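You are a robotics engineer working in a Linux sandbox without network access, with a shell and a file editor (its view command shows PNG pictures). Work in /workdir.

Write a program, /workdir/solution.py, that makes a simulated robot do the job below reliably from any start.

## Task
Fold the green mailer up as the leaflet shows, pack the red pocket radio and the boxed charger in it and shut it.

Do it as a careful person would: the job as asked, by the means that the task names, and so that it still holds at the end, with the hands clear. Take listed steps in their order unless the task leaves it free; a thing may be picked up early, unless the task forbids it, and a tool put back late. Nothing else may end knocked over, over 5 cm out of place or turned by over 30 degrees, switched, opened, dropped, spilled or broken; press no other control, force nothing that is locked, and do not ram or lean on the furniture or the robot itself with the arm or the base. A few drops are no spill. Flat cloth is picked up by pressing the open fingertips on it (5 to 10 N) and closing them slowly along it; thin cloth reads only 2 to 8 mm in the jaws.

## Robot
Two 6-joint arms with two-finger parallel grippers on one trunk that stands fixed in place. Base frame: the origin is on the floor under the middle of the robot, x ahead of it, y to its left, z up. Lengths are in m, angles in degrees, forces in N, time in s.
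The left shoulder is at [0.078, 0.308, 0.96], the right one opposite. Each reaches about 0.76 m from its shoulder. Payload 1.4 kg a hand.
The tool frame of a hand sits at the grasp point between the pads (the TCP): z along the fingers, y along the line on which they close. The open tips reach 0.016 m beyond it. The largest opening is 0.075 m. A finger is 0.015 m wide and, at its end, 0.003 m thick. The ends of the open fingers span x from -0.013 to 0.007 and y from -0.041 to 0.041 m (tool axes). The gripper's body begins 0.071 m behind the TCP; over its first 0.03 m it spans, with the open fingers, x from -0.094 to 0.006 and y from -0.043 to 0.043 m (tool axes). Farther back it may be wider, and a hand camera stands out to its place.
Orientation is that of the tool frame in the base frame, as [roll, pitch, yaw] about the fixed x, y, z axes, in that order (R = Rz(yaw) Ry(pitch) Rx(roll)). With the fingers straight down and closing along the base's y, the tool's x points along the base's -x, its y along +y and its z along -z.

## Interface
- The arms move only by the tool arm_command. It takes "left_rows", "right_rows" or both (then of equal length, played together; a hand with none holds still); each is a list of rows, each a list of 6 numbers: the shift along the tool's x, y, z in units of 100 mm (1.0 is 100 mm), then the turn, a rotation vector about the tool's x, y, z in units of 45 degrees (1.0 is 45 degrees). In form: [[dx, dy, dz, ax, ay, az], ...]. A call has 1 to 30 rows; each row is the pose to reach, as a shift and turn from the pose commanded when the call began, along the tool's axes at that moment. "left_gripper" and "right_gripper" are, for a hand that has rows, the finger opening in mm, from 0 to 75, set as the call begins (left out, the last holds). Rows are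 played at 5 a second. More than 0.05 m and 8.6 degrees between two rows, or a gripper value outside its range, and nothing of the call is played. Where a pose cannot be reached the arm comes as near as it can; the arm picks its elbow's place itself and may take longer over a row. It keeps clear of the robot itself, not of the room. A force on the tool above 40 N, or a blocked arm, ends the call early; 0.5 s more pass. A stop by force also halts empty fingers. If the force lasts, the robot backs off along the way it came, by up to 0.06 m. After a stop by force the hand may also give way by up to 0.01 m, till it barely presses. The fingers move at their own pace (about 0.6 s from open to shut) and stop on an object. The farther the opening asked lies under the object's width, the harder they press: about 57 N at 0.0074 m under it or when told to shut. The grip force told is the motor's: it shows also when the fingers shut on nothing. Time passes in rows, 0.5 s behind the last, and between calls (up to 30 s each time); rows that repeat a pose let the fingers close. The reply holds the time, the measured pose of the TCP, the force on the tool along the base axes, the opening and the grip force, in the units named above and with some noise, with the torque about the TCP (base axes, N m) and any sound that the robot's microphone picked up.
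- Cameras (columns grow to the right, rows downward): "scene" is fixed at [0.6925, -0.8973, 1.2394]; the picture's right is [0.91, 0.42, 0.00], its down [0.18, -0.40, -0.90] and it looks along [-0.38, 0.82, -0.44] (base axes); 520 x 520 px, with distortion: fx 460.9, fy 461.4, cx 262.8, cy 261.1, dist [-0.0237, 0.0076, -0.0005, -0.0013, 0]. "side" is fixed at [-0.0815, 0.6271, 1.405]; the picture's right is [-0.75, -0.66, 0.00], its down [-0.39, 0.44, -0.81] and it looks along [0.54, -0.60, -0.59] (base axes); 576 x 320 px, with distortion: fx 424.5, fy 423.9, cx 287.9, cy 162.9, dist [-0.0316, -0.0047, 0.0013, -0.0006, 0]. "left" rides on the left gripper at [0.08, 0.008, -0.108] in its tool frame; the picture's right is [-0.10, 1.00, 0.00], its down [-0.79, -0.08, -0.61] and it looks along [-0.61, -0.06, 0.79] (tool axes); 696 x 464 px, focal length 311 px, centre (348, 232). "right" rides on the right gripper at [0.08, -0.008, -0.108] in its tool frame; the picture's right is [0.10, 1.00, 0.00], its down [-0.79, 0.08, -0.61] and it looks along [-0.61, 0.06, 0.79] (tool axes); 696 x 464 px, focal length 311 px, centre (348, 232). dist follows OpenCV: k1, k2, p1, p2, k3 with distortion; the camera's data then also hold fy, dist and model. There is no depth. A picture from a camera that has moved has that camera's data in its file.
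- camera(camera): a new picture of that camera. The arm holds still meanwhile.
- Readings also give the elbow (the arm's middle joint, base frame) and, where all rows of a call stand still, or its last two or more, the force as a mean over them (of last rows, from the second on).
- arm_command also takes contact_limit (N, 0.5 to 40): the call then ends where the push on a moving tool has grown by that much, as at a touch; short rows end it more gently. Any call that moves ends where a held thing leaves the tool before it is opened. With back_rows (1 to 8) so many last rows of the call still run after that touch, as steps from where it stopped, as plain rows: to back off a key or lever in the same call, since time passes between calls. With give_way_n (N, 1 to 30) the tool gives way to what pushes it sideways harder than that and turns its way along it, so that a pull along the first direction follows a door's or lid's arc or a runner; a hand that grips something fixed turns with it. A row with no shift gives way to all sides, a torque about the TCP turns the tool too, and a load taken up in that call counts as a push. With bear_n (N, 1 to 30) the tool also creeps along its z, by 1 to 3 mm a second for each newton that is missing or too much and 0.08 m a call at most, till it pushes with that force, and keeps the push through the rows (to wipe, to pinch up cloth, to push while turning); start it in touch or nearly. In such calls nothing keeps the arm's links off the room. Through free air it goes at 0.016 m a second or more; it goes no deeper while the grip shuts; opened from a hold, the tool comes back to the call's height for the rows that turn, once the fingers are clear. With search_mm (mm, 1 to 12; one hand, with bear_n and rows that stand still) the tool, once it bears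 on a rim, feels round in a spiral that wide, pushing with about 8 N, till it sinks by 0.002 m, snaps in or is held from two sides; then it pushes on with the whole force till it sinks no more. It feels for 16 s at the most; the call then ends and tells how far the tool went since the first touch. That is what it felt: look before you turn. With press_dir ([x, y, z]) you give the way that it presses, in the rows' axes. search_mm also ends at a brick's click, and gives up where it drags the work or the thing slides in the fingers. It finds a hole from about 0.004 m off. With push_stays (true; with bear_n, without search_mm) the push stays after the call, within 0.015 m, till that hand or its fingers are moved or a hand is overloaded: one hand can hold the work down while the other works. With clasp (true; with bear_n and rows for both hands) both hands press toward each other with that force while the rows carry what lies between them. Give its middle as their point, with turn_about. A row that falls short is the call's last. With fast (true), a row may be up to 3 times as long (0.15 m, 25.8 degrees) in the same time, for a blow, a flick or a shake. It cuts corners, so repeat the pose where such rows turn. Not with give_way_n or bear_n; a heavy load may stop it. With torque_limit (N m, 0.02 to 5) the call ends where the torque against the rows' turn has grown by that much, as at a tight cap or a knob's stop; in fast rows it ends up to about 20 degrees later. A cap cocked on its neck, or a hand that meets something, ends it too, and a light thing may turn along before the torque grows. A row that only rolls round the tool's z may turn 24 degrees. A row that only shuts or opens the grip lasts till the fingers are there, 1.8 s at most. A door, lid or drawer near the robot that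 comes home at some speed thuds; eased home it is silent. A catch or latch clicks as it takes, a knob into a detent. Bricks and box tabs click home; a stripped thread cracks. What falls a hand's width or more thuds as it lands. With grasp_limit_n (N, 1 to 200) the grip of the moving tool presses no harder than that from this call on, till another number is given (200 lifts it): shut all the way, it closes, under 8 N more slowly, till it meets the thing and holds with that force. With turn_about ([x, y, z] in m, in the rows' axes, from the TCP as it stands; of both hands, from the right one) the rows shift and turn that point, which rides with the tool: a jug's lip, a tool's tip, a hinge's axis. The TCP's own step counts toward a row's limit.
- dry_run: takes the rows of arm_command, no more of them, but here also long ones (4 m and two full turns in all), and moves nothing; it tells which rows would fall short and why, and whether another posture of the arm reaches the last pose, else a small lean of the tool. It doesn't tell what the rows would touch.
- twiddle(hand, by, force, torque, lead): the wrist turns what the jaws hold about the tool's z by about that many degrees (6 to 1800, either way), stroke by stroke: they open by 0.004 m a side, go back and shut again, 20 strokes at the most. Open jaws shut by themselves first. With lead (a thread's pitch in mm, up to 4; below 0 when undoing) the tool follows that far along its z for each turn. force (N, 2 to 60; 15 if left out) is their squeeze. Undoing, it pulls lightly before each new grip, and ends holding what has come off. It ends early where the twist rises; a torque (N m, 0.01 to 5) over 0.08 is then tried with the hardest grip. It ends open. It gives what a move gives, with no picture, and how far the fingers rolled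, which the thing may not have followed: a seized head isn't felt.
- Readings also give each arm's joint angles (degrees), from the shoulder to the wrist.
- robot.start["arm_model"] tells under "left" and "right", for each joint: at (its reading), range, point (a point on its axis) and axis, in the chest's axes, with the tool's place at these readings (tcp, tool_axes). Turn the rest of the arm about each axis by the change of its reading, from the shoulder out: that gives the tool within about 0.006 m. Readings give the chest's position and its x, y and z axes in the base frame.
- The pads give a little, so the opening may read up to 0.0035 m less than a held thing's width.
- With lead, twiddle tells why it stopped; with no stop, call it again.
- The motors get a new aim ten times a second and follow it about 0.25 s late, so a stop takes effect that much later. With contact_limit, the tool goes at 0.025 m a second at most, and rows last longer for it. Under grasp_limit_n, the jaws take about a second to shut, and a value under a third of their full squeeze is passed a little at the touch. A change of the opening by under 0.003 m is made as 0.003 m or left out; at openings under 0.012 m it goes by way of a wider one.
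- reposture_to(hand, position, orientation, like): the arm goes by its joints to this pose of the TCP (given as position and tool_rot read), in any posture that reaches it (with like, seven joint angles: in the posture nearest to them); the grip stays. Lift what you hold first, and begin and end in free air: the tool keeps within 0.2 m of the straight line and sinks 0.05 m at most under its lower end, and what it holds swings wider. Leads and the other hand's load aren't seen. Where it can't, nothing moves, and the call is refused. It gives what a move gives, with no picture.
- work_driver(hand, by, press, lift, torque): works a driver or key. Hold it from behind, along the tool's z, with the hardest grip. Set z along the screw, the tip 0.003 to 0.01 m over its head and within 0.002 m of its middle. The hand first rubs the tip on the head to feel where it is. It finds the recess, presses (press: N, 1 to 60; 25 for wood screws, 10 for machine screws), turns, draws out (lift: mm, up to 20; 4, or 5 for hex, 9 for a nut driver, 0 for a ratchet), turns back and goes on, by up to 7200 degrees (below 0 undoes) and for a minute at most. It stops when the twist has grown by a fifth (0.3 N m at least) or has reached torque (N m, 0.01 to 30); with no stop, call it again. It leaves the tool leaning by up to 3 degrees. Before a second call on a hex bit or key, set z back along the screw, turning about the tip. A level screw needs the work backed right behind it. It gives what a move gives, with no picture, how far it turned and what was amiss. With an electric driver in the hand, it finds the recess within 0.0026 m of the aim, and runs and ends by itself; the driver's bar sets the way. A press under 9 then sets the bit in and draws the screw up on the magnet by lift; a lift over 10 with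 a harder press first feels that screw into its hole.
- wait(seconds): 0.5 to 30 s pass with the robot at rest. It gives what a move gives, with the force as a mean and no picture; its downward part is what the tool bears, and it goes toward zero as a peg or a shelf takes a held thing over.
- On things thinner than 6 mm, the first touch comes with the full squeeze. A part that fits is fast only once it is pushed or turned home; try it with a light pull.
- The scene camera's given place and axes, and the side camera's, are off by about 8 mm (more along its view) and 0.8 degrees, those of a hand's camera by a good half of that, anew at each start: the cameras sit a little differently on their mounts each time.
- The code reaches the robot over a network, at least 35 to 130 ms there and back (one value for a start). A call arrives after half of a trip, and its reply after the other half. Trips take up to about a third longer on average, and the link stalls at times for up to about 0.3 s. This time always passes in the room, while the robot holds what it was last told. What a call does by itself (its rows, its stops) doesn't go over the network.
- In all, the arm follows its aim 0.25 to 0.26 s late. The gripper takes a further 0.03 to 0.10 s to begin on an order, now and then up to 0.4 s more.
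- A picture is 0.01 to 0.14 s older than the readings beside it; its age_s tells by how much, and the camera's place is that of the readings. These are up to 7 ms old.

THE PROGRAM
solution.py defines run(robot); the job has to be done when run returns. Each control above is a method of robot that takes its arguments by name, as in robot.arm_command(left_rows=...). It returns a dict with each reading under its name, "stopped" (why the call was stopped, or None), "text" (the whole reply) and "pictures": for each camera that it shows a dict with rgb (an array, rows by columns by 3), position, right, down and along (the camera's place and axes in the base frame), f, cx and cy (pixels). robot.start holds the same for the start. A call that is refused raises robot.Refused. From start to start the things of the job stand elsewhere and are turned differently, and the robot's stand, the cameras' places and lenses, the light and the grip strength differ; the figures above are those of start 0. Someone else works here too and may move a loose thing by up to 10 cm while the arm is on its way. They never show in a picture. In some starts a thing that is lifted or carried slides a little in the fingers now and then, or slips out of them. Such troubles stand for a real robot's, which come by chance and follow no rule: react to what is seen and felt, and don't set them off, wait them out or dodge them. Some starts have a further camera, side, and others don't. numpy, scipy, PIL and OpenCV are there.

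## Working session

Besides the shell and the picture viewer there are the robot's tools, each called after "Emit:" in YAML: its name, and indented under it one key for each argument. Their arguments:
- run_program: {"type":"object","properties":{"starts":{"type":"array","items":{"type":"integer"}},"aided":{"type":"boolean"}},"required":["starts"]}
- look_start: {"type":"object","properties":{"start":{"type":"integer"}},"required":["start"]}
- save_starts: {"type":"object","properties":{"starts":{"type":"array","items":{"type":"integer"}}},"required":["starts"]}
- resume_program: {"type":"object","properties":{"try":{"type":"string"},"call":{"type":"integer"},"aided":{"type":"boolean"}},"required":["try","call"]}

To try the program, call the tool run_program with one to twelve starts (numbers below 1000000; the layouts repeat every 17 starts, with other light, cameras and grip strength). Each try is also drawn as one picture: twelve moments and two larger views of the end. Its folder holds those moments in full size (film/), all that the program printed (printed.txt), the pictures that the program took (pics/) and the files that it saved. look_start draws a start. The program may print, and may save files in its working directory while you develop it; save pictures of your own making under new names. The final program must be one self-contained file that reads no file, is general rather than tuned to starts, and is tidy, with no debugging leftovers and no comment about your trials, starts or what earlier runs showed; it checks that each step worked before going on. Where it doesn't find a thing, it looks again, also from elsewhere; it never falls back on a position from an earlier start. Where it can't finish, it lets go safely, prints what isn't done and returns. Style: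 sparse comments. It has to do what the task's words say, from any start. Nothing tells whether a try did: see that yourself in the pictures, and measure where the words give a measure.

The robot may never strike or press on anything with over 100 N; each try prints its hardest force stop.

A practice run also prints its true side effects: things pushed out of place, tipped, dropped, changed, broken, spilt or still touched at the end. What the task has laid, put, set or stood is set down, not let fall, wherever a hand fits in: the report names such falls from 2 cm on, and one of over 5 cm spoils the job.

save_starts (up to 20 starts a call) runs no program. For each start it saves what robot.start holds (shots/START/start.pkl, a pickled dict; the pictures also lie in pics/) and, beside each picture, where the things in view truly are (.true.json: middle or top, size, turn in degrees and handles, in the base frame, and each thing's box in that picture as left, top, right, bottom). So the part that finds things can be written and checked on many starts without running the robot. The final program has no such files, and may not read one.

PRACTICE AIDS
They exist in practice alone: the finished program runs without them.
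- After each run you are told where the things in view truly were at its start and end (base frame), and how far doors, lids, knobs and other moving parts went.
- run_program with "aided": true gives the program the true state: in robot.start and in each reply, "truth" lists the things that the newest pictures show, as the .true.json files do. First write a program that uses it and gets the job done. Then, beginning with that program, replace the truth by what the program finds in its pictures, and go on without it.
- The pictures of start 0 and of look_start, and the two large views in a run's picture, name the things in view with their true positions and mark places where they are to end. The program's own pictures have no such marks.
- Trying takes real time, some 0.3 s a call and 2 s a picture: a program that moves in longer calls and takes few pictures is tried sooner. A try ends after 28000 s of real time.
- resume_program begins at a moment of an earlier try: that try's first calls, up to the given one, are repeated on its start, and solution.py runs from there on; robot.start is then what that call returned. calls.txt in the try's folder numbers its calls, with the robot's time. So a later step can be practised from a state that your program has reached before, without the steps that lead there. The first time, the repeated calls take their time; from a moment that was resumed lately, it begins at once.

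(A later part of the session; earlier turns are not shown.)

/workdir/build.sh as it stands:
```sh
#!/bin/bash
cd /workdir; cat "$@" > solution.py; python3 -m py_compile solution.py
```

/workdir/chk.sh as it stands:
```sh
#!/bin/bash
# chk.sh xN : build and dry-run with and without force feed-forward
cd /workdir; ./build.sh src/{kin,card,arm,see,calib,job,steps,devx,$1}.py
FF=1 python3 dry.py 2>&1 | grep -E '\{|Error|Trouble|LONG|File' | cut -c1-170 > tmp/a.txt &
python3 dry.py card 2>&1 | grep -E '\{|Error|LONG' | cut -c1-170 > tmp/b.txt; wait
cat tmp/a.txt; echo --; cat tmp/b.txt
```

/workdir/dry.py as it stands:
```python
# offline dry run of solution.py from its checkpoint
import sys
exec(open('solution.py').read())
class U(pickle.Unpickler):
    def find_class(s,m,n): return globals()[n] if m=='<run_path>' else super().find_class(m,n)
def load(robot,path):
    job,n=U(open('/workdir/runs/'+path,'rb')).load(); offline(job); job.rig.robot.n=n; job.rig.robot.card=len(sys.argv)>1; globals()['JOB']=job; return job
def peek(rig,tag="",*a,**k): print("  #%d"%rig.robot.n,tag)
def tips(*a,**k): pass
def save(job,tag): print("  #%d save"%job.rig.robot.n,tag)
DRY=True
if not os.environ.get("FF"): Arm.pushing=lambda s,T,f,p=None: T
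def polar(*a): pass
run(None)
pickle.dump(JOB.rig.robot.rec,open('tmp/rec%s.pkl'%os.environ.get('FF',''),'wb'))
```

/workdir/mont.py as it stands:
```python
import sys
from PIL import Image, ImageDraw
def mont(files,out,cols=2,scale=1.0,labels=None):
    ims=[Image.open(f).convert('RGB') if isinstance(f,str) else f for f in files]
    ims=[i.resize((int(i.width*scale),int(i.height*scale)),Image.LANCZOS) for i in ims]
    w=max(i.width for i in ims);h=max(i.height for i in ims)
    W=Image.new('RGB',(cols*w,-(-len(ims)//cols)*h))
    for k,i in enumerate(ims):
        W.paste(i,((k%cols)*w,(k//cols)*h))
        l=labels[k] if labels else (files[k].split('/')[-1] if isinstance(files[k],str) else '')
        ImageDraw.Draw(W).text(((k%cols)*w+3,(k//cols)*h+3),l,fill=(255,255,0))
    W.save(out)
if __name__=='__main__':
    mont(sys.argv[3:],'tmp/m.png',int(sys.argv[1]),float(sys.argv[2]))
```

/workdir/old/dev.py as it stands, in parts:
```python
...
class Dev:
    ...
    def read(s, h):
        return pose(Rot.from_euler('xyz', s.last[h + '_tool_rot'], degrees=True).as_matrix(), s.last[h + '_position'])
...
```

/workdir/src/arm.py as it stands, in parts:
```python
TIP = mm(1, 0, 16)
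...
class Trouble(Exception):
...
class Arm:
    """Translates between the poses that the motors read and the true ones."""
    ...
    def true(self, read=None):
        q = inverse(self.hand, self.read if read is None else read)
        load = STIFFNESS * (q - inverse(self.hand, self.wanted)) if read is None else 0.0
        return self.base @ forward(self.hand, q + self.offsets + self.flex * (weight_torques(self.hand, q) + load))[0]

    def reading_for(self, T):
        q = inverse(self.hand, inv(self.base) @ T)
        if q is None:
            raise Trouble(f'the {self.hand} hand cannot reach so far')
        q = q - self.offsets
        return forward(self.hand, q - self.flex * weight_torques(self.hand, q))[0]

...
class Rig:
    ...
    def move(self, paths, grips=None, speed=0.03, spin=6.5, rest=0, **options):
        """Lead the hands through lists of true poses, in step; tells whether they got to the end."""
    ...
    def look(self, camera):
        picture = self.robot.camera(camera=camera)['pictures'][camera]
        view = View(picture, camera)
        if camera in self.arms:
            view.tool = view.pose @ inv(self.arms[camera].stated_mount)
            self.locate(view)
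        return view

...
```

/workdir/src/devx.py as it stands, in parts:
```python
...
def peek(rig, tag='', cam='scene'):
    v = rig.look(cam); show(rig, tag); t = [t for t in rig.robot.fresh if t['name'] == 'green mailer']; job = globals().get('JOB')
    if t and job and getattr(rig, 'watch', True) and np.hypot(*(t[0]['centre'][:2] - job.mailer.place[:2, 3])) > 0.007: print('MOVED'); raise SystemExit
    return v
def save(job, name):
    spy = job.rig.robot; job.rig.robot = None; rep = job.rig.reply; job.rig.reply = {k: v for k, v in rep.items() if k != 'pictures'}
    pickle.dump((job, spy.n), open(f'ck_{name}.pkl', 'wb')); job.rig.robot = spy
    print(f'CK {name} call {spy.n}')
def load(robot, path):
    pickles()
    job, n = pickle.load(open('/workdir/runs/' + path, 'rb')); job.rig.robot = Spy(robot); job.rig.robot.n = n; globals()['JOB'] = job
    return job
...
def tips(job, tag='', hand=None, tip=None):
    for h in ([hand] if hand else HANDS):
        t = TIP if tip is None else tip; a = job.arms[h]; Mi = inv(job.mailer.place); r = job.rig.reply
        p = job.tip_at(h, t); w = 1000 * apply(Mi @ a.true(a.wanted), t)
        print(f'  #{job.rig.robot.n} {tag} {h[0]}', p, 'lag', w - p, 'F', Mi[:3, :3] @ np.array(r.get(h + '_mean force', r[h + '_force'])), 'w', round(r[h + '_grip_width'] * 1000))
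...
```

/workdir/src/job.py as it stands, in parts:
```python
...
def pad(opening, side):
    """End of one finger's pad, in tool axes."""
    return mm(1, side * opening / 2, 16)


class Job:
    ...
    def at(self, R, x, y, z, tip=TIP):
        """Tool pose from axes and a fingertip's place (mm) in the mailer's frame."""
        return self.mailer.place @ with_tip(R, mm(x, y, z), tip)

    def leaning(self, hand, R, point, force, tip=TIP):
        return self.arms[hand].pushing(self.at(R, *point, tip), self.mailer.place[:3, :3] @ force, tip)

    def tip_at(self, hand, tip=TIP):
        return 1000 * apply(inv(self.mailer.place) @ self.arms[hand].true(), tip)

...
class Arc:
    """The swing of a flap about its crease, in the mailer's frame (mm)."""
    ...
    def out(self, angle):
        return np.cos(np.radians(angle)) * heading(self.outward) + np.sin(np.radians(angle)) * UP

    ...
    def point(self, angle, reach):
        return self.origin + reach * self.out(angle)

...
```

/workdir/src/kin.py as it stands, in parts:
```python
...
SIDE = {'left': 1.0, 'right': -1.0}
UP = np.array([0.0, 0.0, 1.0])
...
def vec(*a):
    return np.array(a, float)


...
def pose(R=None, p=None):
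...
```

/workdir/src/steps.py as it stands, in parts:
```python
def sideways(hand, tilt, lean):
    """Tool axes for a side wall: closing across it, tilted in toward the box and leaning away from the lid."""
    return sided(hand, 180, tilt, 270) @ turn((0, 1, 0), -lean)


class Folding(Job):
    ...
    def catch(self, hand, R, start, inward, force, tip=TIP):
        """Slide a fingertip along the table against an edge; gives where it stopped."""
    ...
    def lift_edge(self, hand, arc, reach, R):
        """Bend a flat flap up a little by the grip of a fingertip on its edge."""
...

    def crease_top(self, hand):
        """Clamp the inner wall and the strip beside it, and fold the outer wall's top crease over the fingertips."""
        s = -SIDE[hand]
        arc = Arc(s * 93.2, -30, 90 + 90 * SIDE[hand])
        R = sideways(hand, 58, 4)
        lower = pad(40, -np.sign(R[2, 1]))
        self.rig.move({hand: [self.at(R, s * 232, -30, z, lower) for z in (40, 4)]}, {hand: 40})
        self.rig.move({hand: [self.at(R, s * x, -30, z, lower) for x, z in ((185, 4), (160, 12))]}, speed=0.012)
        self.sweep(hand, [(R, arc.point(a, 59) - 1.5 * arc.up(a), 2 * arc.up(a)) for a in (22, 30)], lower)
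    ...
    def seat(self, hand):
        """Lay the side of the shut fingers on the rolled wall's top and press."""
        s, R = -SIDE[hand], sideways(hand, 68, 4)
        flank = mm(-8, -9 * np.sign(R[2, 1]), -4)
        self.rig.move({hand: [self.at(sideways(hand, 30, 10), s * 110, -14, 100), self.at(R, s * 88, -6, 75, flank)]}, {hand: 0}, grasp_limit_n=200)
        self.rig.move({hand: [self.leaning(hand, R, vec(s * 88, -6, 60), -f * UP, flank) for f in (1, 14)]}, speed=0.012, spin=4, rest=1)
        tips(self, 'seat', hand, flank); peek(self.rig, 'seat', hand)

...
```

```bash
cd /workdir; sed -i "s/sideways(hand, 68, 4)/sideways(hand, 68, 10)/; s/s \* 88, -6, 75, flank/s * 88, -12, 75, flank/; s/vec(s \* 88, -6, 60)/vec(s * 88, -12, 60)/" src/steps.py; ./chk.sh x8 | grep -E '#3[01]|hands|table|beam'
```

```text
  #294 {'where': (9, [-92.0, -80.0, -157.0], [-85.0, 85.0, -170.0]), 'hands': 19}
  #301 {'r:right outer': 2, 'r:right top': 1, 'r:right inner': 1}
  #303 {'l:left inner': -1}
  #304 {'l:left inner': -1, 'l:left top': 3}
  #305 {'l:left top': -1, 'l:left inner': -1}
  #306 {'l:left inner': -1}
  #308 {'l:left front ear': 3}
  #309 {'l:left front ear': 0}
  #310 {'l:left front ear': 1}
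  #311 {'l:left front ear': -1}
  #312 {'l:left front ear': -1}
  #316 {'l:left outer': 2, 'l:left top': 1, 'l:left inner': 1}
  #317 {'r:right outer': 2, 'r:right top': 1, 'r:right inner': 1}
  #318 {'l:left outer': 2, 'l:left top': 1, 'l:left inner': 1}
```

Emit:
resume_program:
  try: "037_start13"
  call: 215
  aided: true

```text
start 13: the program ran to its end; ended at 409 s after 20 calls; force stops 0; side effects: order box is still touched; picture: runs/044_start13/film.png
truly, at the start (base frame, m): green mailer middle [0.395, -0.043, 0.741], turned 150.0 degrees; red pocket radio middle [0.375, -0.462, 0.749], turned -123.0 degrees; green mailer inside top [0.393, -0.046, 0.743], turned 150.0 degrees; boxed charger middle [0.438, 0.331, 0.748], turned -108.0 degrees; green mailer right front ear middle [0.338, 0.082, 0.741], turned to -0.0 degrees (shut 90.0, open 0.0); green mailer right wall top middle [0.261, 0.035, 0.741], turned to -0.0 degrees (shut 90.0, open 0.0); green mailer right outer wall middle [0.289, 0.019, 0.741], turned to -0.0 degrees (shut 90.0, open 0.0); green mailer right inner wall middle [0.234, 0.051, 0.741], turned to -0.0 degrees (shut 90.0, open 0.0); green mailer front wall middle [0.436, 0.026, 0.741], turned to 0.0 degrees (shut 90.0, open 0.0); green mailer right back ear middle [0.258, -0.054, 0.741], turned to 0.0 degrees (shut 90.0, open 0.0); green mailer lid middle [0.314, -0.18, 0.741], turned to -0.0 degrees (shut 90.0, open 0.0); green mailer back wall middle [0.354, -0.112, 0.741], turned to -0.0 degrees (shut 90.0, open 0.0); green mailer right lid wing middle [0.225, -0.129, 0.741], turned to 0.0 degrees (shut 90.0, open 0.0); green mailer tuck flap middle [0.276, -0.245, 0.741], turned to -0.0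 degrees (shut 90.0, open 0.0); green mailer left lid wing middle [0.403, -0.233, 0.741], turned to 0.0 degrees (shut 90.0, open 0.0); green mailer left back ear middle [0.452, -0.168, 0.741], turned to 0.0 degrees (shut 90.0, open 0.0)
truly, at the end (base frame, m): green mailer middle [0.386, -0.006, 0.741], turned -90.0 degrees; green mailer inside top [0.39, -0.006, 0.743], turned -90.0 degrees; boxed charger middle [0.438, 0.331, 0.748], turned -108.0 degrees; green mailer right inner wall middle [0.386, -0.192, 0.742], turned to -0.1 degrees (shut 90.0, open 0.0); green mailer front wall middle [0.33, -0.006, 0.77], turned to 81.1 degrees (shut 90.0, open 0.0); green mailer left front ear middle [0.352, 0.086, 0.772], turned to 85.4 degrees (shut 90.0, open 0.0); green mailer right wall top middle [0.386, -0.16, 0.742], turned to -0.4 degrees (shut 90.0, open 0.0); green mailer left back ear middle [0.42, 0.088, 0.772], turned to 81.0 degrees (shut 90.0, open 0.0); green mailer right outer wall middle [0.386, -0.128, 0.742], turned to 0.5 degrees (shut 90.0, open 0.0); green mailer back wall middle [0.442, -0.006, 0.77], turned to 80.4 degrees (shut 90.0, open 0.0); green mailer left outer wall middle [0.386, 0.117, 0.742], turned to 0.1 degrees (shut 90.0, open 0.0); green mailer right front ear middle [0.352, -0.097, 0.772], turned to 86.0 degrees (shut 90.0, open 0.0); green mailer right back ear middle [0.42, -0.099, 0.772], turned to 79.7 degrees (shut 90.0, open 0.0); green mailer left wall top middle [0.386, 0.149, 0.742], turned to 0.0 degrees (shut 90.0, open 0.0); green mailer lid middle [0.456, -0.006, 0.848], turned to -0.6 degrees (shut 90.0, open 0.0); green mailer left lid wing middle [0.456, 0.098, 0.848], turned to 0.1 degrees (shut 90.0, open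 0.0)
truly, parts that move: green mailer right front ear turns from 90 (shut) to 0 (open) degrees: -0 at the start, -0 to 86.1 on the way, 86 at the end; green mailer right wall top turns from 90 (shut) to 0 (open) degrees: -0 at the start, -0.4 to 0.4 on the way, -0.4 at the end; green mailer right outer wall turns from 90 (shut) to 0 (open) degrees: -0 at the start, -0 to 0.5 on the way, 0.5 at the end; green mailer right inner wall turns from 90 (shut) to 0 (open) degrees: -0 at the start, -0.1 to 0.4 on the way, -0.1 at the end; green mailer front wall turns from 90 (shut) to 0 (open) degrees: 0 at the start, 0 to 81.3 on the way, 81.1 at the end; green mailer right back ear turns from 90 (shut) to 0 (open) degrees: 0 at the start, 0 to 79.8 on the way, 79.7 at the end; green mailer lid turns from 90 (shut) to 0 (open) degrees: -0 at the start, -1.3 to -0 on the way, -0.6 at the end; green mailer back wall turns from 90 (shut) to 0 (open) degrees: -0 at the start, -0 to 83.2 on the way, 80.4 at the end
  #223 r54 a70 r [172.8 -25.4  52.2] lag [-0.3 -0.8 -0.8] F [ 0.7  0.3 -0.5] w 0
  #224 lifted M[0.381, -0.033, 0.741] y-91.0 t0 lfe=86 fw=81 lbe=81 bw=83 rfe=86 rbe=80
  #234 r59 a31 r [143.8 -29.4  31.9] lag [-0.9 -1.   0.7] F [-0.4  0.1 -0.4] w 0
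  #235 clamped M[0.386, -0.006, 0.741] y-90.0 t0 fw=81 lfe=85 lbe=81 bw=80 rfe=86 rbe=80
MOVED
```

```bash
cd /workdir; head -c 1500 runs/044_start13/printed.txt; echo; head -12 runs/038_start13/printed.txt; sed -n 214,228p runs/044_start13/calls.txt | cut -c1-220; ls runs/038_start13 runs/044_start13/pics
```

```text
  #223 r54 a70 r [172.8 -25.4  52.2] lag [-0.3 -0.8 -0.8] F [ 0.7  0.3 -0.5] w 0
  #224 lifted M[0.381, -0.033, 0.741] y-91.0 t0 lfe=86 fw=81 lbe=81 bw=83 rfe=86 rbe=80
  #234 r59 a31 r [143.8 -29.4  31.9] lag [-0.9 -1.   0.7] F [-0.4  0.1 -0.4] w 0
  #235 clamped M[0.386, -0.006, 0.741] y-90.0 t0 fw=81 lfe=85 lbe=81 bw=80 rfe=86 rbe=80
MOVED

  #222 catch r [215.6 -26.7   1.4] lag [-35.7  -4.3   4.8] F [9.1 3.4 0.5] w 0
  #223 r61 a51 r [192.7 -26.9  48.9] lag [-20.3   1.6   2.6] F [3.6 0.3 0.1] w 0
  #224 lifted M[0.381, -0.033, 0.741] y-91.0 t0 riw=18 lfe=86 fw=81 lbe=81 rwt=34 bw=83 rfe=86 rbe=80 li=-1
  #226 free M[0.381, -0.033, 0.741] y-91.0 t0 lfe=86 fw=81 lbe=81 riw=3 bw=83 rwt=12 li=-1 rfe=86
CK right1 call 226
  #230 under r [143.5 -30.1  29.2] lag [-6.7  0.8  6.1] F [ 3.   1.3 -1.1] w 40
  #231 under M[0.381, -0.033, 0.741] y-91.0 t0 riw=5 rwt=14 lfe=86 row=29 rfe=86 fw=81 lbe=81 bw=83 rbe=80
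  #236 r59 a30 r [144.3 -29.8  30.6] lag [-3.3 -0.3  5.1] F [-0.8 -0.6  0.1] w 2
  #237 clamped M[0.381, -0.033, 0.741] y-91.0 t0 rwt=4 riw=-1 lfe=86 row=29 fw=81 rfe=86 lbe=81 bw=83 rbe=80 li=-1
  #238 r58 a24 r [146.1 -32.2  24.9] lag [ 7.  -2.2 -4.8] F [-0.5  2.1  0.6] w 3
  #239 (22, 70, -2.5) M[0.38, -0.033, 0.741] y-92.0 t0 rwt=44 riw=3 row=23 lfe=86 fw=81 rfe=86 lbe=81 bw=83 rbe=80
  #240 r58 a16 r [148.6 -32.5  17.2] lag [  1.9  -0.6 -10.1] F [0.6 1.2 5.1] w 3
214 380.7 s arm_command
215 380.8 s camera
216 383.0 s arm_command
217 384.6 s arm_command
218 385.8 s arm_command
219 387.1 s arm_command
220 388.5 s arm_command
221 389.7 s arm_command
222 390.9 s arm_command
223 394.5 s arm_command
224 394.6 s camera
225 395.6 s arm_command
226 398.0 s arm_command
227 400.0 s arm_command
228 401.4 s arm_command
runs/038_start13:
calls.txt
ck_right1.pkl
ck_right2.pkl
film
film.png
pics
printed.txt
solution.py

runs/044_start13/pics:
263_right.json
263_right.png
272_right.json
272_right.png
284_right.json
284_right.png
```

```bash
cd /workdir; grep -n -A22 "def catch" runs/038_start13/solution.py; grep -n -A14 "def lift_edge" runs/038_start13/solution.py;  grep -n -B1 -A6 "def side" runs/038_start13/solution.py; tail -12 runs/038_start13/solution.py | cut -c1-200; python3 mont.py 2 0.8 runs/044_start13/pics/272_right.png runs/044_start13/pics/284_right.png
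```

```text
871:    def catch(self, hand, R, start, inward, force, tip=TIP):
872-        """Slide a fingertip along the table against an edge; gives where it stopped."""
873-        self.rig.move({hand: [self.at(R, *(start + 5 * UP), tip), self.leaning(hand, R, start, -1.5 * UP, tip)]}, speed=0.015, rest=1)
874-        floor = self.tip_at(hand, tip)[2]
875-        for push in (2.0, 3.2, 4.4, (4.4 + force) / 2, force):
876-            here = np.r_[self.tip_at(hand, tip)[:2], floor]
877-            self.rig.move({hand: self.leaning(hand, R, here + inward, push * inward - 2 * UP, tip)}, speed=0.005, rest=1)
878-        tips(self, 'catch', hand, tip)
879-        return self.tip_at(hand, tip)
880-
881-    def lift_edge(self, hand, arc, reach, R):
882-        """Bend a flat flap up a little by the grip of a fingertip on its edge."""
883-        inward, start = -arc.out(0), arc.point(0, reach + 14) * (1, 1, 0)
884-        self.rig.move({hand: self.at(R, *(start + 40 * UP))}, {hand: 0})
885-        here = self.catch(hand, R, start, inward, 10)
886-        radius = (arc.origin - here) @ inward
887-        lift = [self.leaning(hand, R, here + radius * (inward + arc.out(a)) - sink * UP, force * inward + 1.5 * UP * min(1, a / 8))
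888-                for a, sink, force in ((0, 0, 10), (8, 0, 10), (16, 0, 10), (24, 0, 9), (34, 1, 7.5), (48, 3, 6))]
889-        self.rig.move({hand: lift}, speed=0.004, rest=1)
890-        polar(self, hand, arc); peek(self.rig, 'lifted', hand)
891-        self.rig.move({hand: self.at(R, *(start + 45 * UP))})
892-
893-    def side(self, hand):
881:    def lift_edge(self, hand, arc, reach, R):
882-        """Bend a flat flap up a little by the grip of a fingertip on its edge."""
883-        inward, start = -arc.out(0), arc.point(0, reach + 14) * (1, 1, 0)
884-        self.rig.move({hand: self.at(R, *(start + 40 * UP))}, {hand: 0})
885-        here = self.catch(hand, R, start, inward, 10)
886-        radius = (arc.origin - here) @ inward
887-        lift = [self.leaning(hand, R, here + radius * (inward + arc.out(a)) - sink * UP, force * inward + 1.5 * UP * min(1, a / 8))
888-                for a, sink, force in ((0, 0, 10), (8, 0, 10), (16, 0, 10), (24, 0, 9), (34, 1, 7.5), (48, 3, 6))]
889-        self.rig.move({hand: lift}, speed=0.004, rest=1)
890-        polar(self, hand, arc); peek(self.rig, 'lifted', hand)
891-        self.rig.move({hand: self.at(R, *(start + 45 * UP))})
892-
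893-    def side(self, hand):
894-        s, outward = -SIDE[hand], 90 + 90 * SIDE[hand]
895-        self.lift_edge(hand, Arc(s * 154.5, -22, outward), 59.5, sideways(hand, 14, 3))
801-
802:def sided(hand, toward, tilt, camera):
803-    """Tool axes given for the right hand, mirrored for the left."""
804-    return slanted(toward, tilt, camera) if hand == 'right' else slanted(180 - toward, tilt, 180 - camera)
805-
806-
807-def other(hand):
808-    return 'left' if hand == 'right' else 'right'
--
830-
831:def sideways(hand, tilt, lean):
832-    """Tool axes for a side wall: closing across it, tilted in toward the box and leaning away from the lid."""
833-    return sided(hand, 180, tilt, 270) @ turn((0, 1, 0), -lean)
834-
835-
836-class Folding(Job):
837-    def ear(self, hand, wall):
--
892-
893:    def side(self, hand):
894-        s, outward = -SIDE[hand], 90 + 90 * SIDE[hand]
895-        self.lift_edge(hand, Arc(s * 154.5, -22, outward), 59.5, sideways(hand, 14, 3))
896-        peek(self.rig, 'free', hand); save(self, hand + '1')
897-        self.crease_top(hand)
898-        peek(self.rig, 'free', hand); save(self, hand + '2')
899-        self.roll(hand)
    print(f'  #{job.rig.robot.n} SEEN', job.mailer.place[:2, 3] * 1000, round(yaw_of(job.mailer.place), 1), 'n', n, 'true', t and (t['centre'][:2], t['yaw']),
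          *[f"{c}={job.mailer.folds[c]:.0f}({tr.get(truth_name(c), {}).get('now')})" for c in creases])
_play = Rig.play
def _strict(self, rows, grips, options):
    ok = _play(self, rows, grips, options)
    if not ok and 'contact_limit' not in options and not getattr(self, 'lenient', False):
        peek(self, 'ABORT'); raise SystemExit
    return ok
Rig.play = _strict
def run(robot):
    job = load(robot, '037_start13/ck_ears.pkl'); rig = job.rig; job.__class__ = Folding
    job.side('right')
```

```bash
cd /workdir; cat > src/x9.py <<'EOF'
def run(robot):
    job = load(robot, '037_start13/ck_ears.pkl'); rig = job.rig; job.__class__ = Folding
    hand = 'right'; arc = Arc(154.5, -22, 0); inward = -arc.out(0)
    for tilt, down, y in ((14, 2, -22), (14, 2, -26), (14, 2, -30), (22, 2, -22), (22, 2, -26), (22, 2, -30), (22, 3.5, -22), (22, 3.5, -26), (27, 3.5, -22)):
        R = sideways(hand, tilt, 3); start = vec(228, y, 0)
        rig.move({hand: job.at(R, *(start + 25 * UP))}, {hand: 0})
        rig.move({hand: [job.at(R, *(start + 5 * UP)), job.leaning(hand, R, start, -1.5 * UP)]}, speed=0.015, rest=1)
        floor = job.tip_at(hand)[2]; o = [job.tip_at(hand)[::2]]
        for push in (2.0, 3.2, 4.4, 7.2, 10):
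            here = np.r_[job.tip_at(hand)[:2], floor]
            rig.move({hand: job.leaning(hand, R, here + inward, push * inward - down * UP)}, speed=0.005, rest=1); o.append(job.tip_at(hand)[::2])
        print(tilt, down, y, *o, job.tip_at(hand)[1].round())
        rig.move({hand: [job.leaning(hand, R, job.tip_at(hand), -down * UP), job.at(R, *(start + 3 * UP))]}, speed=0.008)
    peek(rig, 'end', 'right')
EOF
./build.sh src/{kin,card,arm,see,calib,job,steps,devx,x9}.py
```

```text
(no output)
```

Emit:
resume_program:
  try: "037_start13"
  call: 215
  aided: true

```text
start 13: the program ran to its end; ended at 477 s after 73 calls; force stops 0; side effects: order box is still touched; picture: runs/045_start13/film.png
truly, at the start (base frame, m): green mailer middle [0.395, -0.043, 0.741], turned 150.0 degrees; red pocket radio middle [0.375, -0.462, 0.749], turned -123.0 degrees; green mailer inside top [0.393, -0.046, 0.743], turned 150.0 degrees; boxed charger middle [0.438, 0.331, 0.748], turned -108.0 degrees; green mailer right front ear middle [0.338, 0.082, 0.741], turned to -0.0 degrees (shut 90.0, open 0.0); green mailer right wall top middle [0.261, 0.035, 0.741], turned to -0.0 degrees (shut 90.0, open 0.0); green mailer right outer wall middle [0.289, 0.019, 0.741], turned to -0.0 degrees (shut 90.0, open 0.0); green mailer right inner wall middle [0.234, 0.051, 0.741], turned to -0.0 degrees (shut 90.0, open 0.0); green mailer front wall middle [0.436, 0.026, 0.741], turned to 0.0 degrees (shut 90.0, open 0.0); green mailer right back ear middle [0.258, -0.054, 0.741], turned to 0.0 degrees (shut 90.0, open 0.0); green mailer lid middle [0.314, -0.18, 0.741], turned to -0.0 degrees (shut 90.0, open 0.0); green mailer back wall middle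 [0.354, -0.112, 0.741], turned to -0.0 degrees (shut 90.0, open 0.0); green mailer right lid wing middle [0.225, -0.129, 0.741], turned to 0.0 degrees (shut 90.0, open 0.0); green mailer tuck flap middle [0.276, -0.245, 0.741], turned to -0.0 degrees (shut 90.0, open 0.0); green mailer left lid wing middle [0.403, -0.233, 0.741], turned to 0.0 degrees (shut 90.0, open 0.0); green mailer left back ear middle [0.452, -0.168, 0.741], turned to 0.0 degrees (shut 90.0, open 0.0)
truly, at the end (base frame, m): green mailer middle [0.381, -0.033, 0.741], turned -91.0 degrees; green mailer inside top [0.385, -0.033, 0.743], turned -91.0 degrees; boxed charger middle [0.438, 0.331, 0.748], turned -108.0 degrees; green mailer left front ear middle [0.349, 0.059, 0.772], turned to 85.6 degrees (shut 90.0, open 0.0); green mailer right inner wall middle [0.378, -0.219, 0.742], turned to 0.0 degrees (shut 90.0, open 0.0); green mailer front wall middle [0.325, -0.032, 0.77], turned to 81.3 degrees (shut 90.0, open 0.0); green mailer left back ear middle [0.415, 0.06, 0.772], turned to 81.2 degrees (shut 90.0, open 0.0); green mailer left outer wall middle [0.383, 0.09, 0.742], turned to 0.0 degrees (shut 90.0, open 0.0); green mailer right wall top middle [0.379, -0.188, 0.742], turned to -0.0 degrees (shut 90.0, open 0.0); green mailer back wall middle [0.436, -0.034, 0.77], turned to 83.1 degrees (shut 90.0, open 0.0); green mailer left wall top middle [0.383, 0.122, 0.742], turned to 0.0 degrees (shut 90.0, open 0.0); green mailer right outer wall middle [0.379, -0.155, 0.742], turned to 0.1 degrees (shut 90.0, open 0.0); green mailer lid middle [0.447, -0.034, 0.849], turned to -1.2 degrees (shut 90.0, open 0.0); green mailer left lid wing middle [0.448, 0.069, 0.849], turned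 to 0.1 degrees (shut 90.0, open 0.0); green mailer right front ear middle [0.346, -0.124, 0.772], turned to 86.1 degrees (shut 90.0, open 0.0); green mailer left inner wall middle [0.384, 0.154, 0.742], turned to -0.0 degrees (shut 90.0, open 0.0)
truly, parts that move: green mailer right front ear turns from 90 (shut) to 0 (open) degrees: -0 at the start, -0 to 86.1 on the way, 86.1 at the end; green mailer right wall top turns from 90 (shut) to 0 (open) degrees: -0 at the start, -0 to -0 on the way, -0 at the end; green mailer right outer wall turns from 90 (shut) to 0 (open) degrees: -0 at the start, -0 to 0.2 on the way, 0.1 at the end; green mailer right inner wall turns from 90 (shut) to 0 (open) degrees: -0 at the start, -0 to -0 on the way, 0 at the end; green mailer front wall turns from 90 (shut) to 0 (open) degrees: 0 at the start, 0 to 81.3 on the way, 81.3 at the end; green mailer right back ear turns from 90 (shut) to 0 (open) degrees: 0 at the start, 0 to 79.8 on the way, 79.8 at the end; green mailer lid turns from 90 (shut) to 0 (open) degrees: -0 at the start, -1.3 to -0 on the way, -1.2 at the end; green mailer back wall turns from 90 (shut) to 0 (open) degrees: -0 at the start, -0 to 83.2 on the way, 83.1 at the end
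14 2 -22 [228.7   1.3] [226.2   1.6] [215.    1.8] [215.    1.5] [215.4   1.3] [216.    1.1] -28.0
14 2 -26 [228.5   1.4] [224.6   1.6] [214.9   2.1] [215.1   1.2] [215.3   1.4] [215.6   1.3] -31.0
14 2 -30 [229.2   1.4] [225.3   1.8] [217.8   1.5] [214.9   1.5] [215.2   1.4] [215.7   1. ] -37.0
22 2 -22 [229.4   1.8] [224.1   2.4] [216.4   1.7] [214.9   1.6] [215.    1.6] [215.2   1.5] -31.0
22 2 -26 [228.8   1.8] [224.4   2.5] [215.6   2. ] [214.8   1.7] [214.9   1.4] [215.    1.3] -36.0
22 2 -30 [227.9   2.1] [222.5   1.9] [215.    2.2] [214.8   1.8] [215.1   1.6] [215.3   1.4] -43.0
22 3.5 -22 [227.7   1.8] [227.2   2. ] [224.6   2.5] [215.3   2. ] [215.    1.7] [215.4   1.6] -28.0
22 3.5 -26 [228.9   1.8] [227.8   2. ] [224.4   2. ] [215.    1.9] [215.2   1.5] [215.2   1.4] -33.0
27 3.5 -22 [228.8   2. ] [228.    2.3] [223.4   2.3] [215.    2.2] [214.7   2. ] [214.8   1.8] -32.0
  #288 end M[0.381, -0.033, 0.741] y-91.0 t0 lfe=86 fw=81 lbe=81 bw=83 li=-1 rfe=86
```

```bash
cd /workdir; cat > src/x9.py <<'EOF'
def run(robot):
    job = load(robot, '037_start13/ck_ears.pkl'); rig = job.rig; job.__class__ = Folding
    hand = 'right'; arc = Arc(154.5, -22, 0); inward = -arc.out(0)
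    for tilt, y in ((14, -22), (14, -30), (22, -22), (22, -30), (28, -22), (28, -30), (14, -15), (22, -15), (28, -15)):
        R = sideways(hand, tilt, 3); start = vec(228, y, 0)
        rig.move({hand: job.at(R, *(start + 25 * UP))}, {hand: 0})
        rig.move({hand: [job.at(R, *(start + 5 * UP)), job.leaning(hand, R, start, -1.5 * UP)]}, speed=0.015, rest=1)
        floor = job.tip_at(hand)[2]
        for push in (2.0, 3.2, 4.4, 7.2, 10):
            here = vec(job.tip_at(hand)[0], y, floor)
            rig.move({hand: job.leaning(hand, R, here + inward, push * inward - 2 * UP)}, speed=0.005, rest=1)
        here = job.tip_at(hand); o = [here]
        for z, up in ((0, 0), (3, 0.5), (7, 1), (12, 1.3)):
            rig.move({hand: job.leaning(hand, R, here + z * UP, 10 * inward + up * UP)}, speed=0.004, rest=1); o.append(job.tip_at(hand)[::2])
        print(tilt, y, *o); rig.look('right'); t = rig.robot.truth; print('   ', [t['right ' + k]['now'] for k in ('outer wall', 'wall top', 'inner wall')])
        rig.move({hand: [job.leaning(hand, R, job.tip_at(hand), 0 * UP), job.at(R, *(start + 13 * UP))]}, speed=0.008)
        rig.move({hand: [job.at(R, 200, y, 25), job.leaning(hand, R, vec(200, y, 2.7), -4 * UP), job.at(R, 200, y, 25)]}, speed=0.012)
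    peek(rig, 'end', 'right')
EOF
./build.sh src/{kin,card,arm,see,calib,job,steps,devx,x9}.py
```

```text
(no output)
```

Emit:
resume_program:
  try: "037_start13"
  call: 215
  aided: true

```text
start 13: the program ran to its end; ended at 543 s after 127 calls; force stops 0; side effects: order box is still touched; picture: runs/046_start13/film.png
truly, at the start (base frame, m): green mailer middle [0.395, -0.043, 0.741], turned 150.0 degrees; red pocket radio middle [0.375, -0.462, 0.749], turned -123.0 degrees; green mailer inside top [0.393, -0.046, 0.743], turned 150.0 degrees; boxed charger middle [0.438, 0.331, 0.748], turned -108.0 degrees; green mailer right front ear middle [0.338, 0.082, 0.741], turned to -0.0 degrees (shut 90.0, open 0.0); green mailer right wall top middle [0.261, 0.035, 0.741], turned to -0.0 degrees (shut 90.0, open 0.0); green mailer right outer wall middle [0.289, 0.019, 0.741], turned to -0.0 degrees (shut 90.0, open 0.0); green mailer right inner wall middle [0.234, 0.051, 0.741], turned to -0.0 degrees (shut 90.0, open 0.0); green mailer front wall middle [0.436, 0.026, 0.741], turned to 0.0 degrees (shut 90.0, open 0.0); green mailer right back ear middle [0.258, -0.054, 0.741], turned to 0.0 degrees (shut 90.0, open 0.0); green mailer lid middle [0.314, -0.18, 0.741], turned to -0.0 degrees (shut 90.0, open 0.0); green mailer back wall middle [0.354, -0.112, 0.741], turned to -0.0 degrees (shut 90.0, open 0.0); green mailer right lid wing middle [0.225, -0.129, 0.741], turned to 0.0 degrees (shut 90.0, open 0.0); green mailer tuck flap middle [0.276, -0.245, 0.741], turned to -0.0 degrees (shut 90.0, open 0.0); green mailer left lid wing middle [0.403, -0.233, 0.741], turned to 0.0 degrees (shut 90.0, open 0.0); green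 mailer left back ear middle [0.452, -0.168, 0.741], turned to 0.0 degrees (shut 90.0, open 0.0)
truly, at the end (base frame, m): green mailer middle [0.381, -0.033, 0.741], turned -91.0 degrees; red pocket radio middle [0.375, -0.462, 0.749], turned -123.0 degrees; boxed charger middle [0.438, 0.331, 0.748], turned -108.0 degrees; green mailer right inner wall middle [0.378, -0.219, 0.742], turned to 0.1 degrees (shut 90.0, open 0.0); green mailer left front ear middle [0.349, 0.06, 0.772], turned to 85.6 degrees (shut 90.0, open 0.0); green mailer front wall middle [0.326, -0.032, 0.77], turned to 81.2 degrees (shut 90.0, open 0.0); green mailer right wall top middle [0.379, -0.187, 0.742], turned to -0.1 degrees (shut 90.0, open 0.0); green mailer left back ear middle [0.416, 0.06, 0.772], turned to 81.1 degrees (shut 90.0, open 0.0); green mailer left outer wall middle [0.383, 0.09, 0.742], turned to 0.0 degrees (shut 90.0, open 0.0); green mailer back wall middle [0.436, -0.033, 0.77], turned to 83.1 degrees (shut 90.0, open 0.0); green mailer right outer wall middle [0.379, -0.155, 0.742], turned to 0.0 degrees (shut 90.0, open 0.0); green mailer left wall top middle [0.384, 0.122, 0.742], turned to 0.0 degrees (shut 90.0, open 0.0); green mailer right front ear middle [0.346, -0.123, 0.772], turned to 86.1 degrees (shut 90.0, open 0.0); green mailer right back ear middle [0.413, -0.127, 0.772], turned to 79.7 degrees (shut 90.0, open 0.0); green mailer lid middle [0.447, -0.034, 0.849], turned to -1.2 degrees (shut 90.0, open 0.0); green mailer left lid wing middle [0.449, 0.069, 0.849], turned to 0.1 degrees (shut 90.0, open 0.0)
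truly, parts that move: green mailer right front ear turns from 90 (shut) to 0 (open) degrees: -0 at the start, -0 to 86.1 on the way, 86.1 at the end; green mailer right wall top turns from 90 (shut) to 0 (open) degrees: -0 at the start, -0.1 to 6.4 on the way, -0.1 at the end; green mailer right outer wall turns from 90 (shut) to 0 (open) degrees: -0 at the start, -0 to 1.4 on the way, 0 at the end; green mailer right inner wall turns from 90 (shut) to 0 (open) degrees: -0 at the start, -0 to 6.5 on the way, 0.1 at the end; green mailer front wall turns from 90 (shut) to 0 (open) degrees: 0 at the start, 0 to 81.3 on the way, 81.2 at the end; green mailer right back ear turns from 90 (shut) to 0 (open) degrees: 0 at the start, 0 to 79.8 on the way, 79.7 at the end; green mailer lid turns from 90 (shut) to 0 (open) degrees: -0 at the start, -1.3 to -0 on the way, -1.2 at the end; green mailer back wall turns from 90 (shut) to 0 (open) degrees: -0 at the start, -0 to 83.2 on the way, 83.1 at the end
14 -22 [215.5 -25.7   1.2] [215.6   1.1] [215.8   3.5] [215.3   9.8] [214.1  15.5]
    [1.4, 5.8, 5.6]
14 -30 [215.4 -33.4   0.9] [215.6   0.9] [215.9   4.1] [215.  10.] [214.  16.]
    [1.2, 6.0, 5.8]
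22 -22 [215.3 -24.3   1.4] [215.4   1.3] [215.4   3.6] [183.2  18.9] [180.9  26.2]
    [-0.0, 0.6, 0.7]
22 -30 [213.3 -34.8   2.9] [183.1  11.6] [182.8  15.4] [180.9  22. ] [180.6  28.2]
    [0.0, -0.1, 0.1]
28 -22 [215.  -25.9   1.5] [215.3   1.5] [215.3   2.6] [215.   9.] [213.9  15.3]
    [0.4, 6.4, 6.5]
28 -30 [212.3 -33.9   3.8] [212.6   3.9] [212.5   6.3] [183.6  23.7] [182.6  29.3]
    [-0.0, 0.9, 1.0]
14 -15 [215.8 -19.2   0.9] [216.   1.] [215.9   3.6] [215.4   9.1] [214.2  15.4]
    [1.2, 6.0, 5.9]
22 -15 [215.4 -19.2   1. ] [215.7   1. ] [185.3  12.7] [181.4  18.6] [179.9  25.2]
    [-0.0, 0.1, 0.2]
28 -15 [215.  -19.9   1.2] [215.3   1.2] [215.3   3.6] [214.9   8.7] [184.5  25.7]
    [-0.0, 0.5, 0.6]
  #342 end M[0.381, -0.033, 0.741] y-91.0 t0 lfe=86 fw=81 lbe=81 bw=83 rfe=86 rbe=80 li=-1
```

```bash
cd /workdir; cat > src/x9.py <<'EOF'
def run(robot):
    job = load(robot, '037_start13/ck_ears.pkl'); rig = job.rig; job.__class__ = Folding
    hand = 'right'; arc = Arc(154.5, -22, 0); inward = -arc.out(0)
    for tilt, y, lean in ((5, -22, 3), (5, -30, 3), (5, -15, 3), (9, -22, 3), (9, -30, 3), (9, -15, 3), (13, -22, 3), (13, -30, 3), (5, -22, 10), (5, -22, -6)):
        R = sideways(hand, tilt, lean); start = vec(224, y, 0); tip = pad(50, np.sign(R[0, 1]))
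        rig.move({hand: job.at(R, *(start + 25 * UP), tip)}, {hand: 50})
        rig.move({hand: [job.at(R, *(start + 5 * UP), tip), job.leaning(hand, R, start, -1.5 * UP, tip)]}, speed=0.015, rest=1)
        floor = job.tip_at(hand, tip)[2]
        for push in (2.0, 3.2, 4.4, 7.2, 10):
            here = vec(job.tip_at(hand, tip)[0], y, floor)
            rig.move({hand: job.leaning(hand, R, here + inward, push * inward - 2 * UP, tip)}, speed=0.005, rest=1)
        here = job.tip_at(hand, tip); o = [here]
        for z, up in ((0, 0), (3, 0.5), (7, 1), (12, 1.3)):
            rig.move({hand: job.leaning(hand, R, here + z * UP, 10 * inward + up * UP, tip)}, speed=0.004, rest=1); o.append(job.tip_at(hand, tip)[::2])
        rig.look('right'); t = rig.robot.truth; print(tilt, y, *o, [t['right ' + k]['now'] for k in ('outer wall', 'wall top', 'inner wall')])
        rig.move({hand: [job.leaning(hand, R, job.tip_at(hand, tip), 0 * UP, tip), job.at(R, *(start + 13 * UP), tip)]}, speed=0.008)
    peek(rig, 'end', 'right')
EOF
./build.sh src/{kin,card,arm,see,calib,job,steps,devx,x9}.py
```

```text
(no output)
```

Emit:
resume_program:
  try: "037_start13"
  call: 215
  aided: true

```text
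start 13: the program ran to its end; ended at 536 s after 131 calls; force stops 0; side effects: order box is still touched; picture: runs/047_start13/film.png
truly, at the start (base frame, m): green mailer middle [0.395, -0.043, 0.741], turned 150.0 degrees; red pocket radio middle [0.375, -0.462, 0.749], turned -123.0 degrees; green mailer inside top [0.393, -0.046, 0.743], turned 150.0 degrees; boxed charger middle [0.438, 0.331, 0.748], turned -108.0 degrees; green mailer right front ear middle [0.338, 0.082, 0.741], turned to -0.0 degrees (shut 90.0, open 0.0); green mailer right wall top middle [0.261, 0.035, 0.741], turned to -0.0 degrees (shut 90.0, open 0.0); green mailer right outer wall middle [0.289, 0.019, 0.741], turned to -0.0 degrees (shut 90.0, open 0.0); green mailer right inner wall middle [0.234, 0.051, 0.741], turned to -0.0 degrees (shut 90.0, open 0.0); green mailer front wall middle [0.436, 0.026, 0.741], turned to 0.0 degrees (shut 90.0, open 0.0); green mailer right back ear middle [0.258, -0.054, 0.741], turned to 0.0 degrees (shut 90.0, open 0.0); green mailer lid middle [0.314, -0.18, 0.741], turned to -0.0 degrees (shut 90.0, open 0.0); green mailer back wall middle [0.354, -0.112, 0.741], turned to -0.0 degrees (shut 90.0, open 0.0); green mailer right lid wing middle [0.225, -0.129, 0.741], turned to 0.0 degrees (shut 90.0, open 0.0); green mailer tuck flap middle [0.276, -0.245, 0.741], turned to -0.0 degrees (shut 90.0, open 0.0); green mailer left lid wing middle [0.403, -0.233, 0.741], turned to 0.0 degrees (shut 90.0, open 0.0); green mailer left back ear middle [0.452, -0.168, 0.741], turned to 0.0 degrees (shut 90.0, open 0.0)
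truly, at the end (base frame, m): green mailer middle [0.381, -0.032, 0.741], turned -91.0 degrees; green mailer inside top [0.385, -0.032, 0.743], turned -91.0 degrees; boxed charger middle [0.438, 0.331, 0.748], turned -108.0 degrees; green mailer right inner wall middle [0.379, -0.219, 0.742], turned to 0.8 degrees (shut 90.0, open 0.0); green mailer left front ear middle [0.349, 0.06, 0.772], turned to 85.6 degrees (shut 90.0, open 0.0); green mailer right wall top middle [0.379, -0.187, 0.742], turned to 0.6 degrees (shut 90.0, open 0.0); green mailer front wall middle [0.326, -0.031, 0.77], turned to 81.2 degrees (shut 90.0, open 0.0); green mailer left back ear middle [0.416, 0.061, 0.772], turned to 81.1 degrees (shut 90.0, open 0.0); green mailer left outer wall middle [0.383, 0.09, 0.742], turned to 0.0 degrees (shut 90.0, open 0.0); green mailer back wall middle [0.436, -0.033, 0.77], turned to 83.1 degrees (shut 90.0, open 0.0); green mailer right outer wall middle [0.38, -0.155, 0.741], turned to -0.0 degrees (shut 90.0, open 0.0); green mailer right front ear middle [0.347, -0.123, 0.772], turned to 86.1 degrees (shut 90.0, open 0.0); green mailer left wall top middle [0.384, 0.123, 0.742], turned to 0.0 degrees (shut 90.0, open 0.0); green mailer right back ear middle [0.413, -0.127, 0.772], turned to 79.7 degrees (shut 90.0, open 0.0); green mailer lid middle [0.447, -0.033, 0.849], turned to -1.2 degrees (shut 90.0, open 0.0); green mailer left lid wing middle [0.448, 0.07, 0.849], turned to 0.1 degrees (shut 90.0, open 0.0)
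truly, parts that move: green mailer right front ear turns from 90 (shut) to 0 (open) degrees: -0 at the start, -0 to 86.1 on the way, 86.1 at the end; green mailer right wall top turns from 90 (shut) to 0 (open) degrees: -0 at the start, -0 to 6.7 on the way, 0.6 at the end; green mailer right outer wall turns from 90 (shut) to 0 (open) degrees: -0 at the start, -0 to 3 on the way, -0 at the end; green mailer right inner wall turns from 90 (shut) to 0 (open) degrees: -0 at the start, -0 to 6.4 on the way, 0.8 at the end; green mailer front wall turns from 90 (shut) to 0 (open) degrees: 0 at the start, 0 to 81.3 on the way, 81.2 at the end; green mailer right back ear turns from 90 (shut) to 0 (open) degrees: 0 at the start, 0 to 79.8 on the way, 79.7 at the end; green mailer lid turns from 90 (shut) to 0 (open) degrees: -0 at the start, -1.3 to -0 on the way, -1.2 at the end; green mailer back wall turns from 90 (shut) to 0 (open) degrees: -0 at the start, -0 to 83.2 on the way, 83.1 at the end
5 -22 [213.3 -24.8   0.9] [213.4   0.9] [213.2   3.9] [213.1   9.1] [212.   16.7] [2.2, 5.5, 5.2]
5 -30 [213.4 -31.3   1.5] [213.3   2.3] [213.4   5.4] [212.8  11.9] [211.7  17.9] [2.7, 6.3, 6.0]
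5 -15 [213.4 -19.6   1.1] [213.3   2.1] [212.9   6.3] [212.8  11.8] [211.7  16.8] [3.0, 5.4, 5.1]
9 -22 [212.9 -24.4   1.4] [213.2   2.3] [213.2   5.3] [212.8  11.3] [211.8  17.9] [2.8, 5.9, 5.5]
9 -30 [213.2 -32.2   1.5] [213.5   1.5] [213.3   5.2] [213.   11.3] [211.7  16. ] [2.8, 5.1, 4.9]
9 -15 [215.9 -16.8   1.4] [216.    2.9] [216.    5.8] [215.7  12. ] [214.6  17.4] [2.4, 6.0, 5.7]
13 -22 [212.9 -24.6   1.5] [212.8   1.9] [213.3   4.6] [213.    9.5] [211.8  16.4] [2.7, 5.3, 5.0]
13 -30 [212.9 -33.8   1.5] [213.1   2.4] [212.8   5.6] [212.6  10.9] [211.7  17. ] [2.8, 5.6, 5.3]
5 -22 [212.7 -24.3   1.8] [213.3   3.2] [213.4   5.8] [212.5  11.9] [211.3  17.9] [2.6, 6.0, 5.6]
5 -22 [212.8 -23.6   1.6] [213.1   2.8] [213.    6.7] [212.2  12.2] [211.   18.6] [2.8, 6.7, 6.4]
  #346 end M[0.381, -0.032, 0.741] y-91.0 t0 riw=1 lfe=86 fw=81 lbe=81 bw=83 rfe=86 rbe=80 li=-1
```

```bash
cd /workdir; python3 - <<'EOF'
s=open('src/steps.py').read()
a=s.index("    def catch(self"); b=s.index("    def crease_top")
s=s[:a]+'''    def lift_edge(self, hand, arc, reach, R, stages):
        """Swing a flat flap up by the grip of a finger pad on its edge; a stage is an angle, a push inward and one upward."""
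        tip, inward = pad(46, np.sign(R[:, 1] @ arc.out(0))), -arc.out(0)
        start, level = arc.point(0, reach + 10) * (1, 1, 0), inward * inward
        for _ in range(4):
            self.rig.move({hand: self.at(R, *(start + 40 * UP), tip)}, {hand: 46})
            self.rig.move({hand: [self.at(R, *(start + 5 * UP), tip), self.leaning(hand, R, start, -1.5 * UP, tip)]}, speed=0.015, rest=1)
            line = start * (1 - level) + self.tip_at(hand, tip)[2] * UP
            for push in (2.0, 3.2, 4.4, 7.2, 10):
                here = line + level * self.tip_at(hand, tip)
                self.rig.move({hand: self.leaning(hand, R, here + inward, push * inward - 2 * UP, tip)}, speed=0.005, rest=1)
            here = self.tip_at(hand, tip)
            radius = (arc.origin - here) @ inward
            way = [(here + radius * (inward + arc.out(angle)), push * inward + lift * UP) for angle, push, lift in stages]
            if abs(radius - reach) < 7:
                self.rig.move({hand: [self.leaning(hand, R, *step, tip) for step in way]}, speed=0.004, rest=1)
            slip = (self.tip_at(hand, tip) - way[-1][0]) @ inward
            tips(self, f'lift r{radius:.0f} slip{slip:.0f}', hand, tip); peek(self.rig, 'lifted', hand)
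            T = self.arms[hand].true()
            self.rig.move({hand: [T, pose(p=self.mailer.place[:3, :3] @ (0.005 * UP - 0.03 * inward)) @ T]})
            if abs(radius - reach) < 7 and slip < 12:
                return
        raise Trouble('a flap could not be lifted')

    def side(self, hand):
        s, outward = -SIDE[hand], 90 + 90 * SIDE[hand]
        self.lift_edge(hand, Arc(s * 154.5, -22, outward), 59.5, sideways(hand, 7, 5),
                       ((0, 10, 0), (8, 10, 1.3), (16, 10, 1.5), (24, 9, 1.5), (34, 7.5, 1), (48, 6, 0)))
        self.crease_top(hand)
        peek(self.rig, 'free', hand); save(self, hand + '2')

'''+s[b:]
open('src/steps.py','w').write(s)
EOF
./chk.sh x8 | grep -E '#2[12]|#27|#28[0-5]|hands|table|beam|Error|Troub'
```

```text
Trouble: a flap could not be lifted
  #294 {'where': (9, [-92.0, -80.0, -157.0], [-85.0, 85.0, -170.0]), 'hands': 19}
```

```bash
cd /workdir; python3 - <<'EOF'
s=open('dry.py').read()
s=s.replace('def polar(*a): pass','''else:
    _push,_true,TAB=Arm.pushing,Arm.true,{}
    key=lambda T: tuple((T[:3,3]*1e5).round())
    def pushing(s,T,f,p=TIP):
        A=_push(s,T,f,p); TAB[key(s.reading_for(A))]=T; return A
    Arm.pushing=pushing
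    Arm.true=lambda s,read=None: TAB[key(s.wanted)] if read is None and key(s.wanted) in TAB else _true(s,read)
def polar(*a): pass''')
open('dry.py','w').write(s)
EOF
./chk.sh x8 | grep -E '#2[12]|#27|#28[0-5]|hands|table|beam|Error|Troub'
```

```text
  #294 {'where': (9, [-92.0, -80.0, -157.0], [-85.0, 85.0, -170.0]), 'hands': 19}
```

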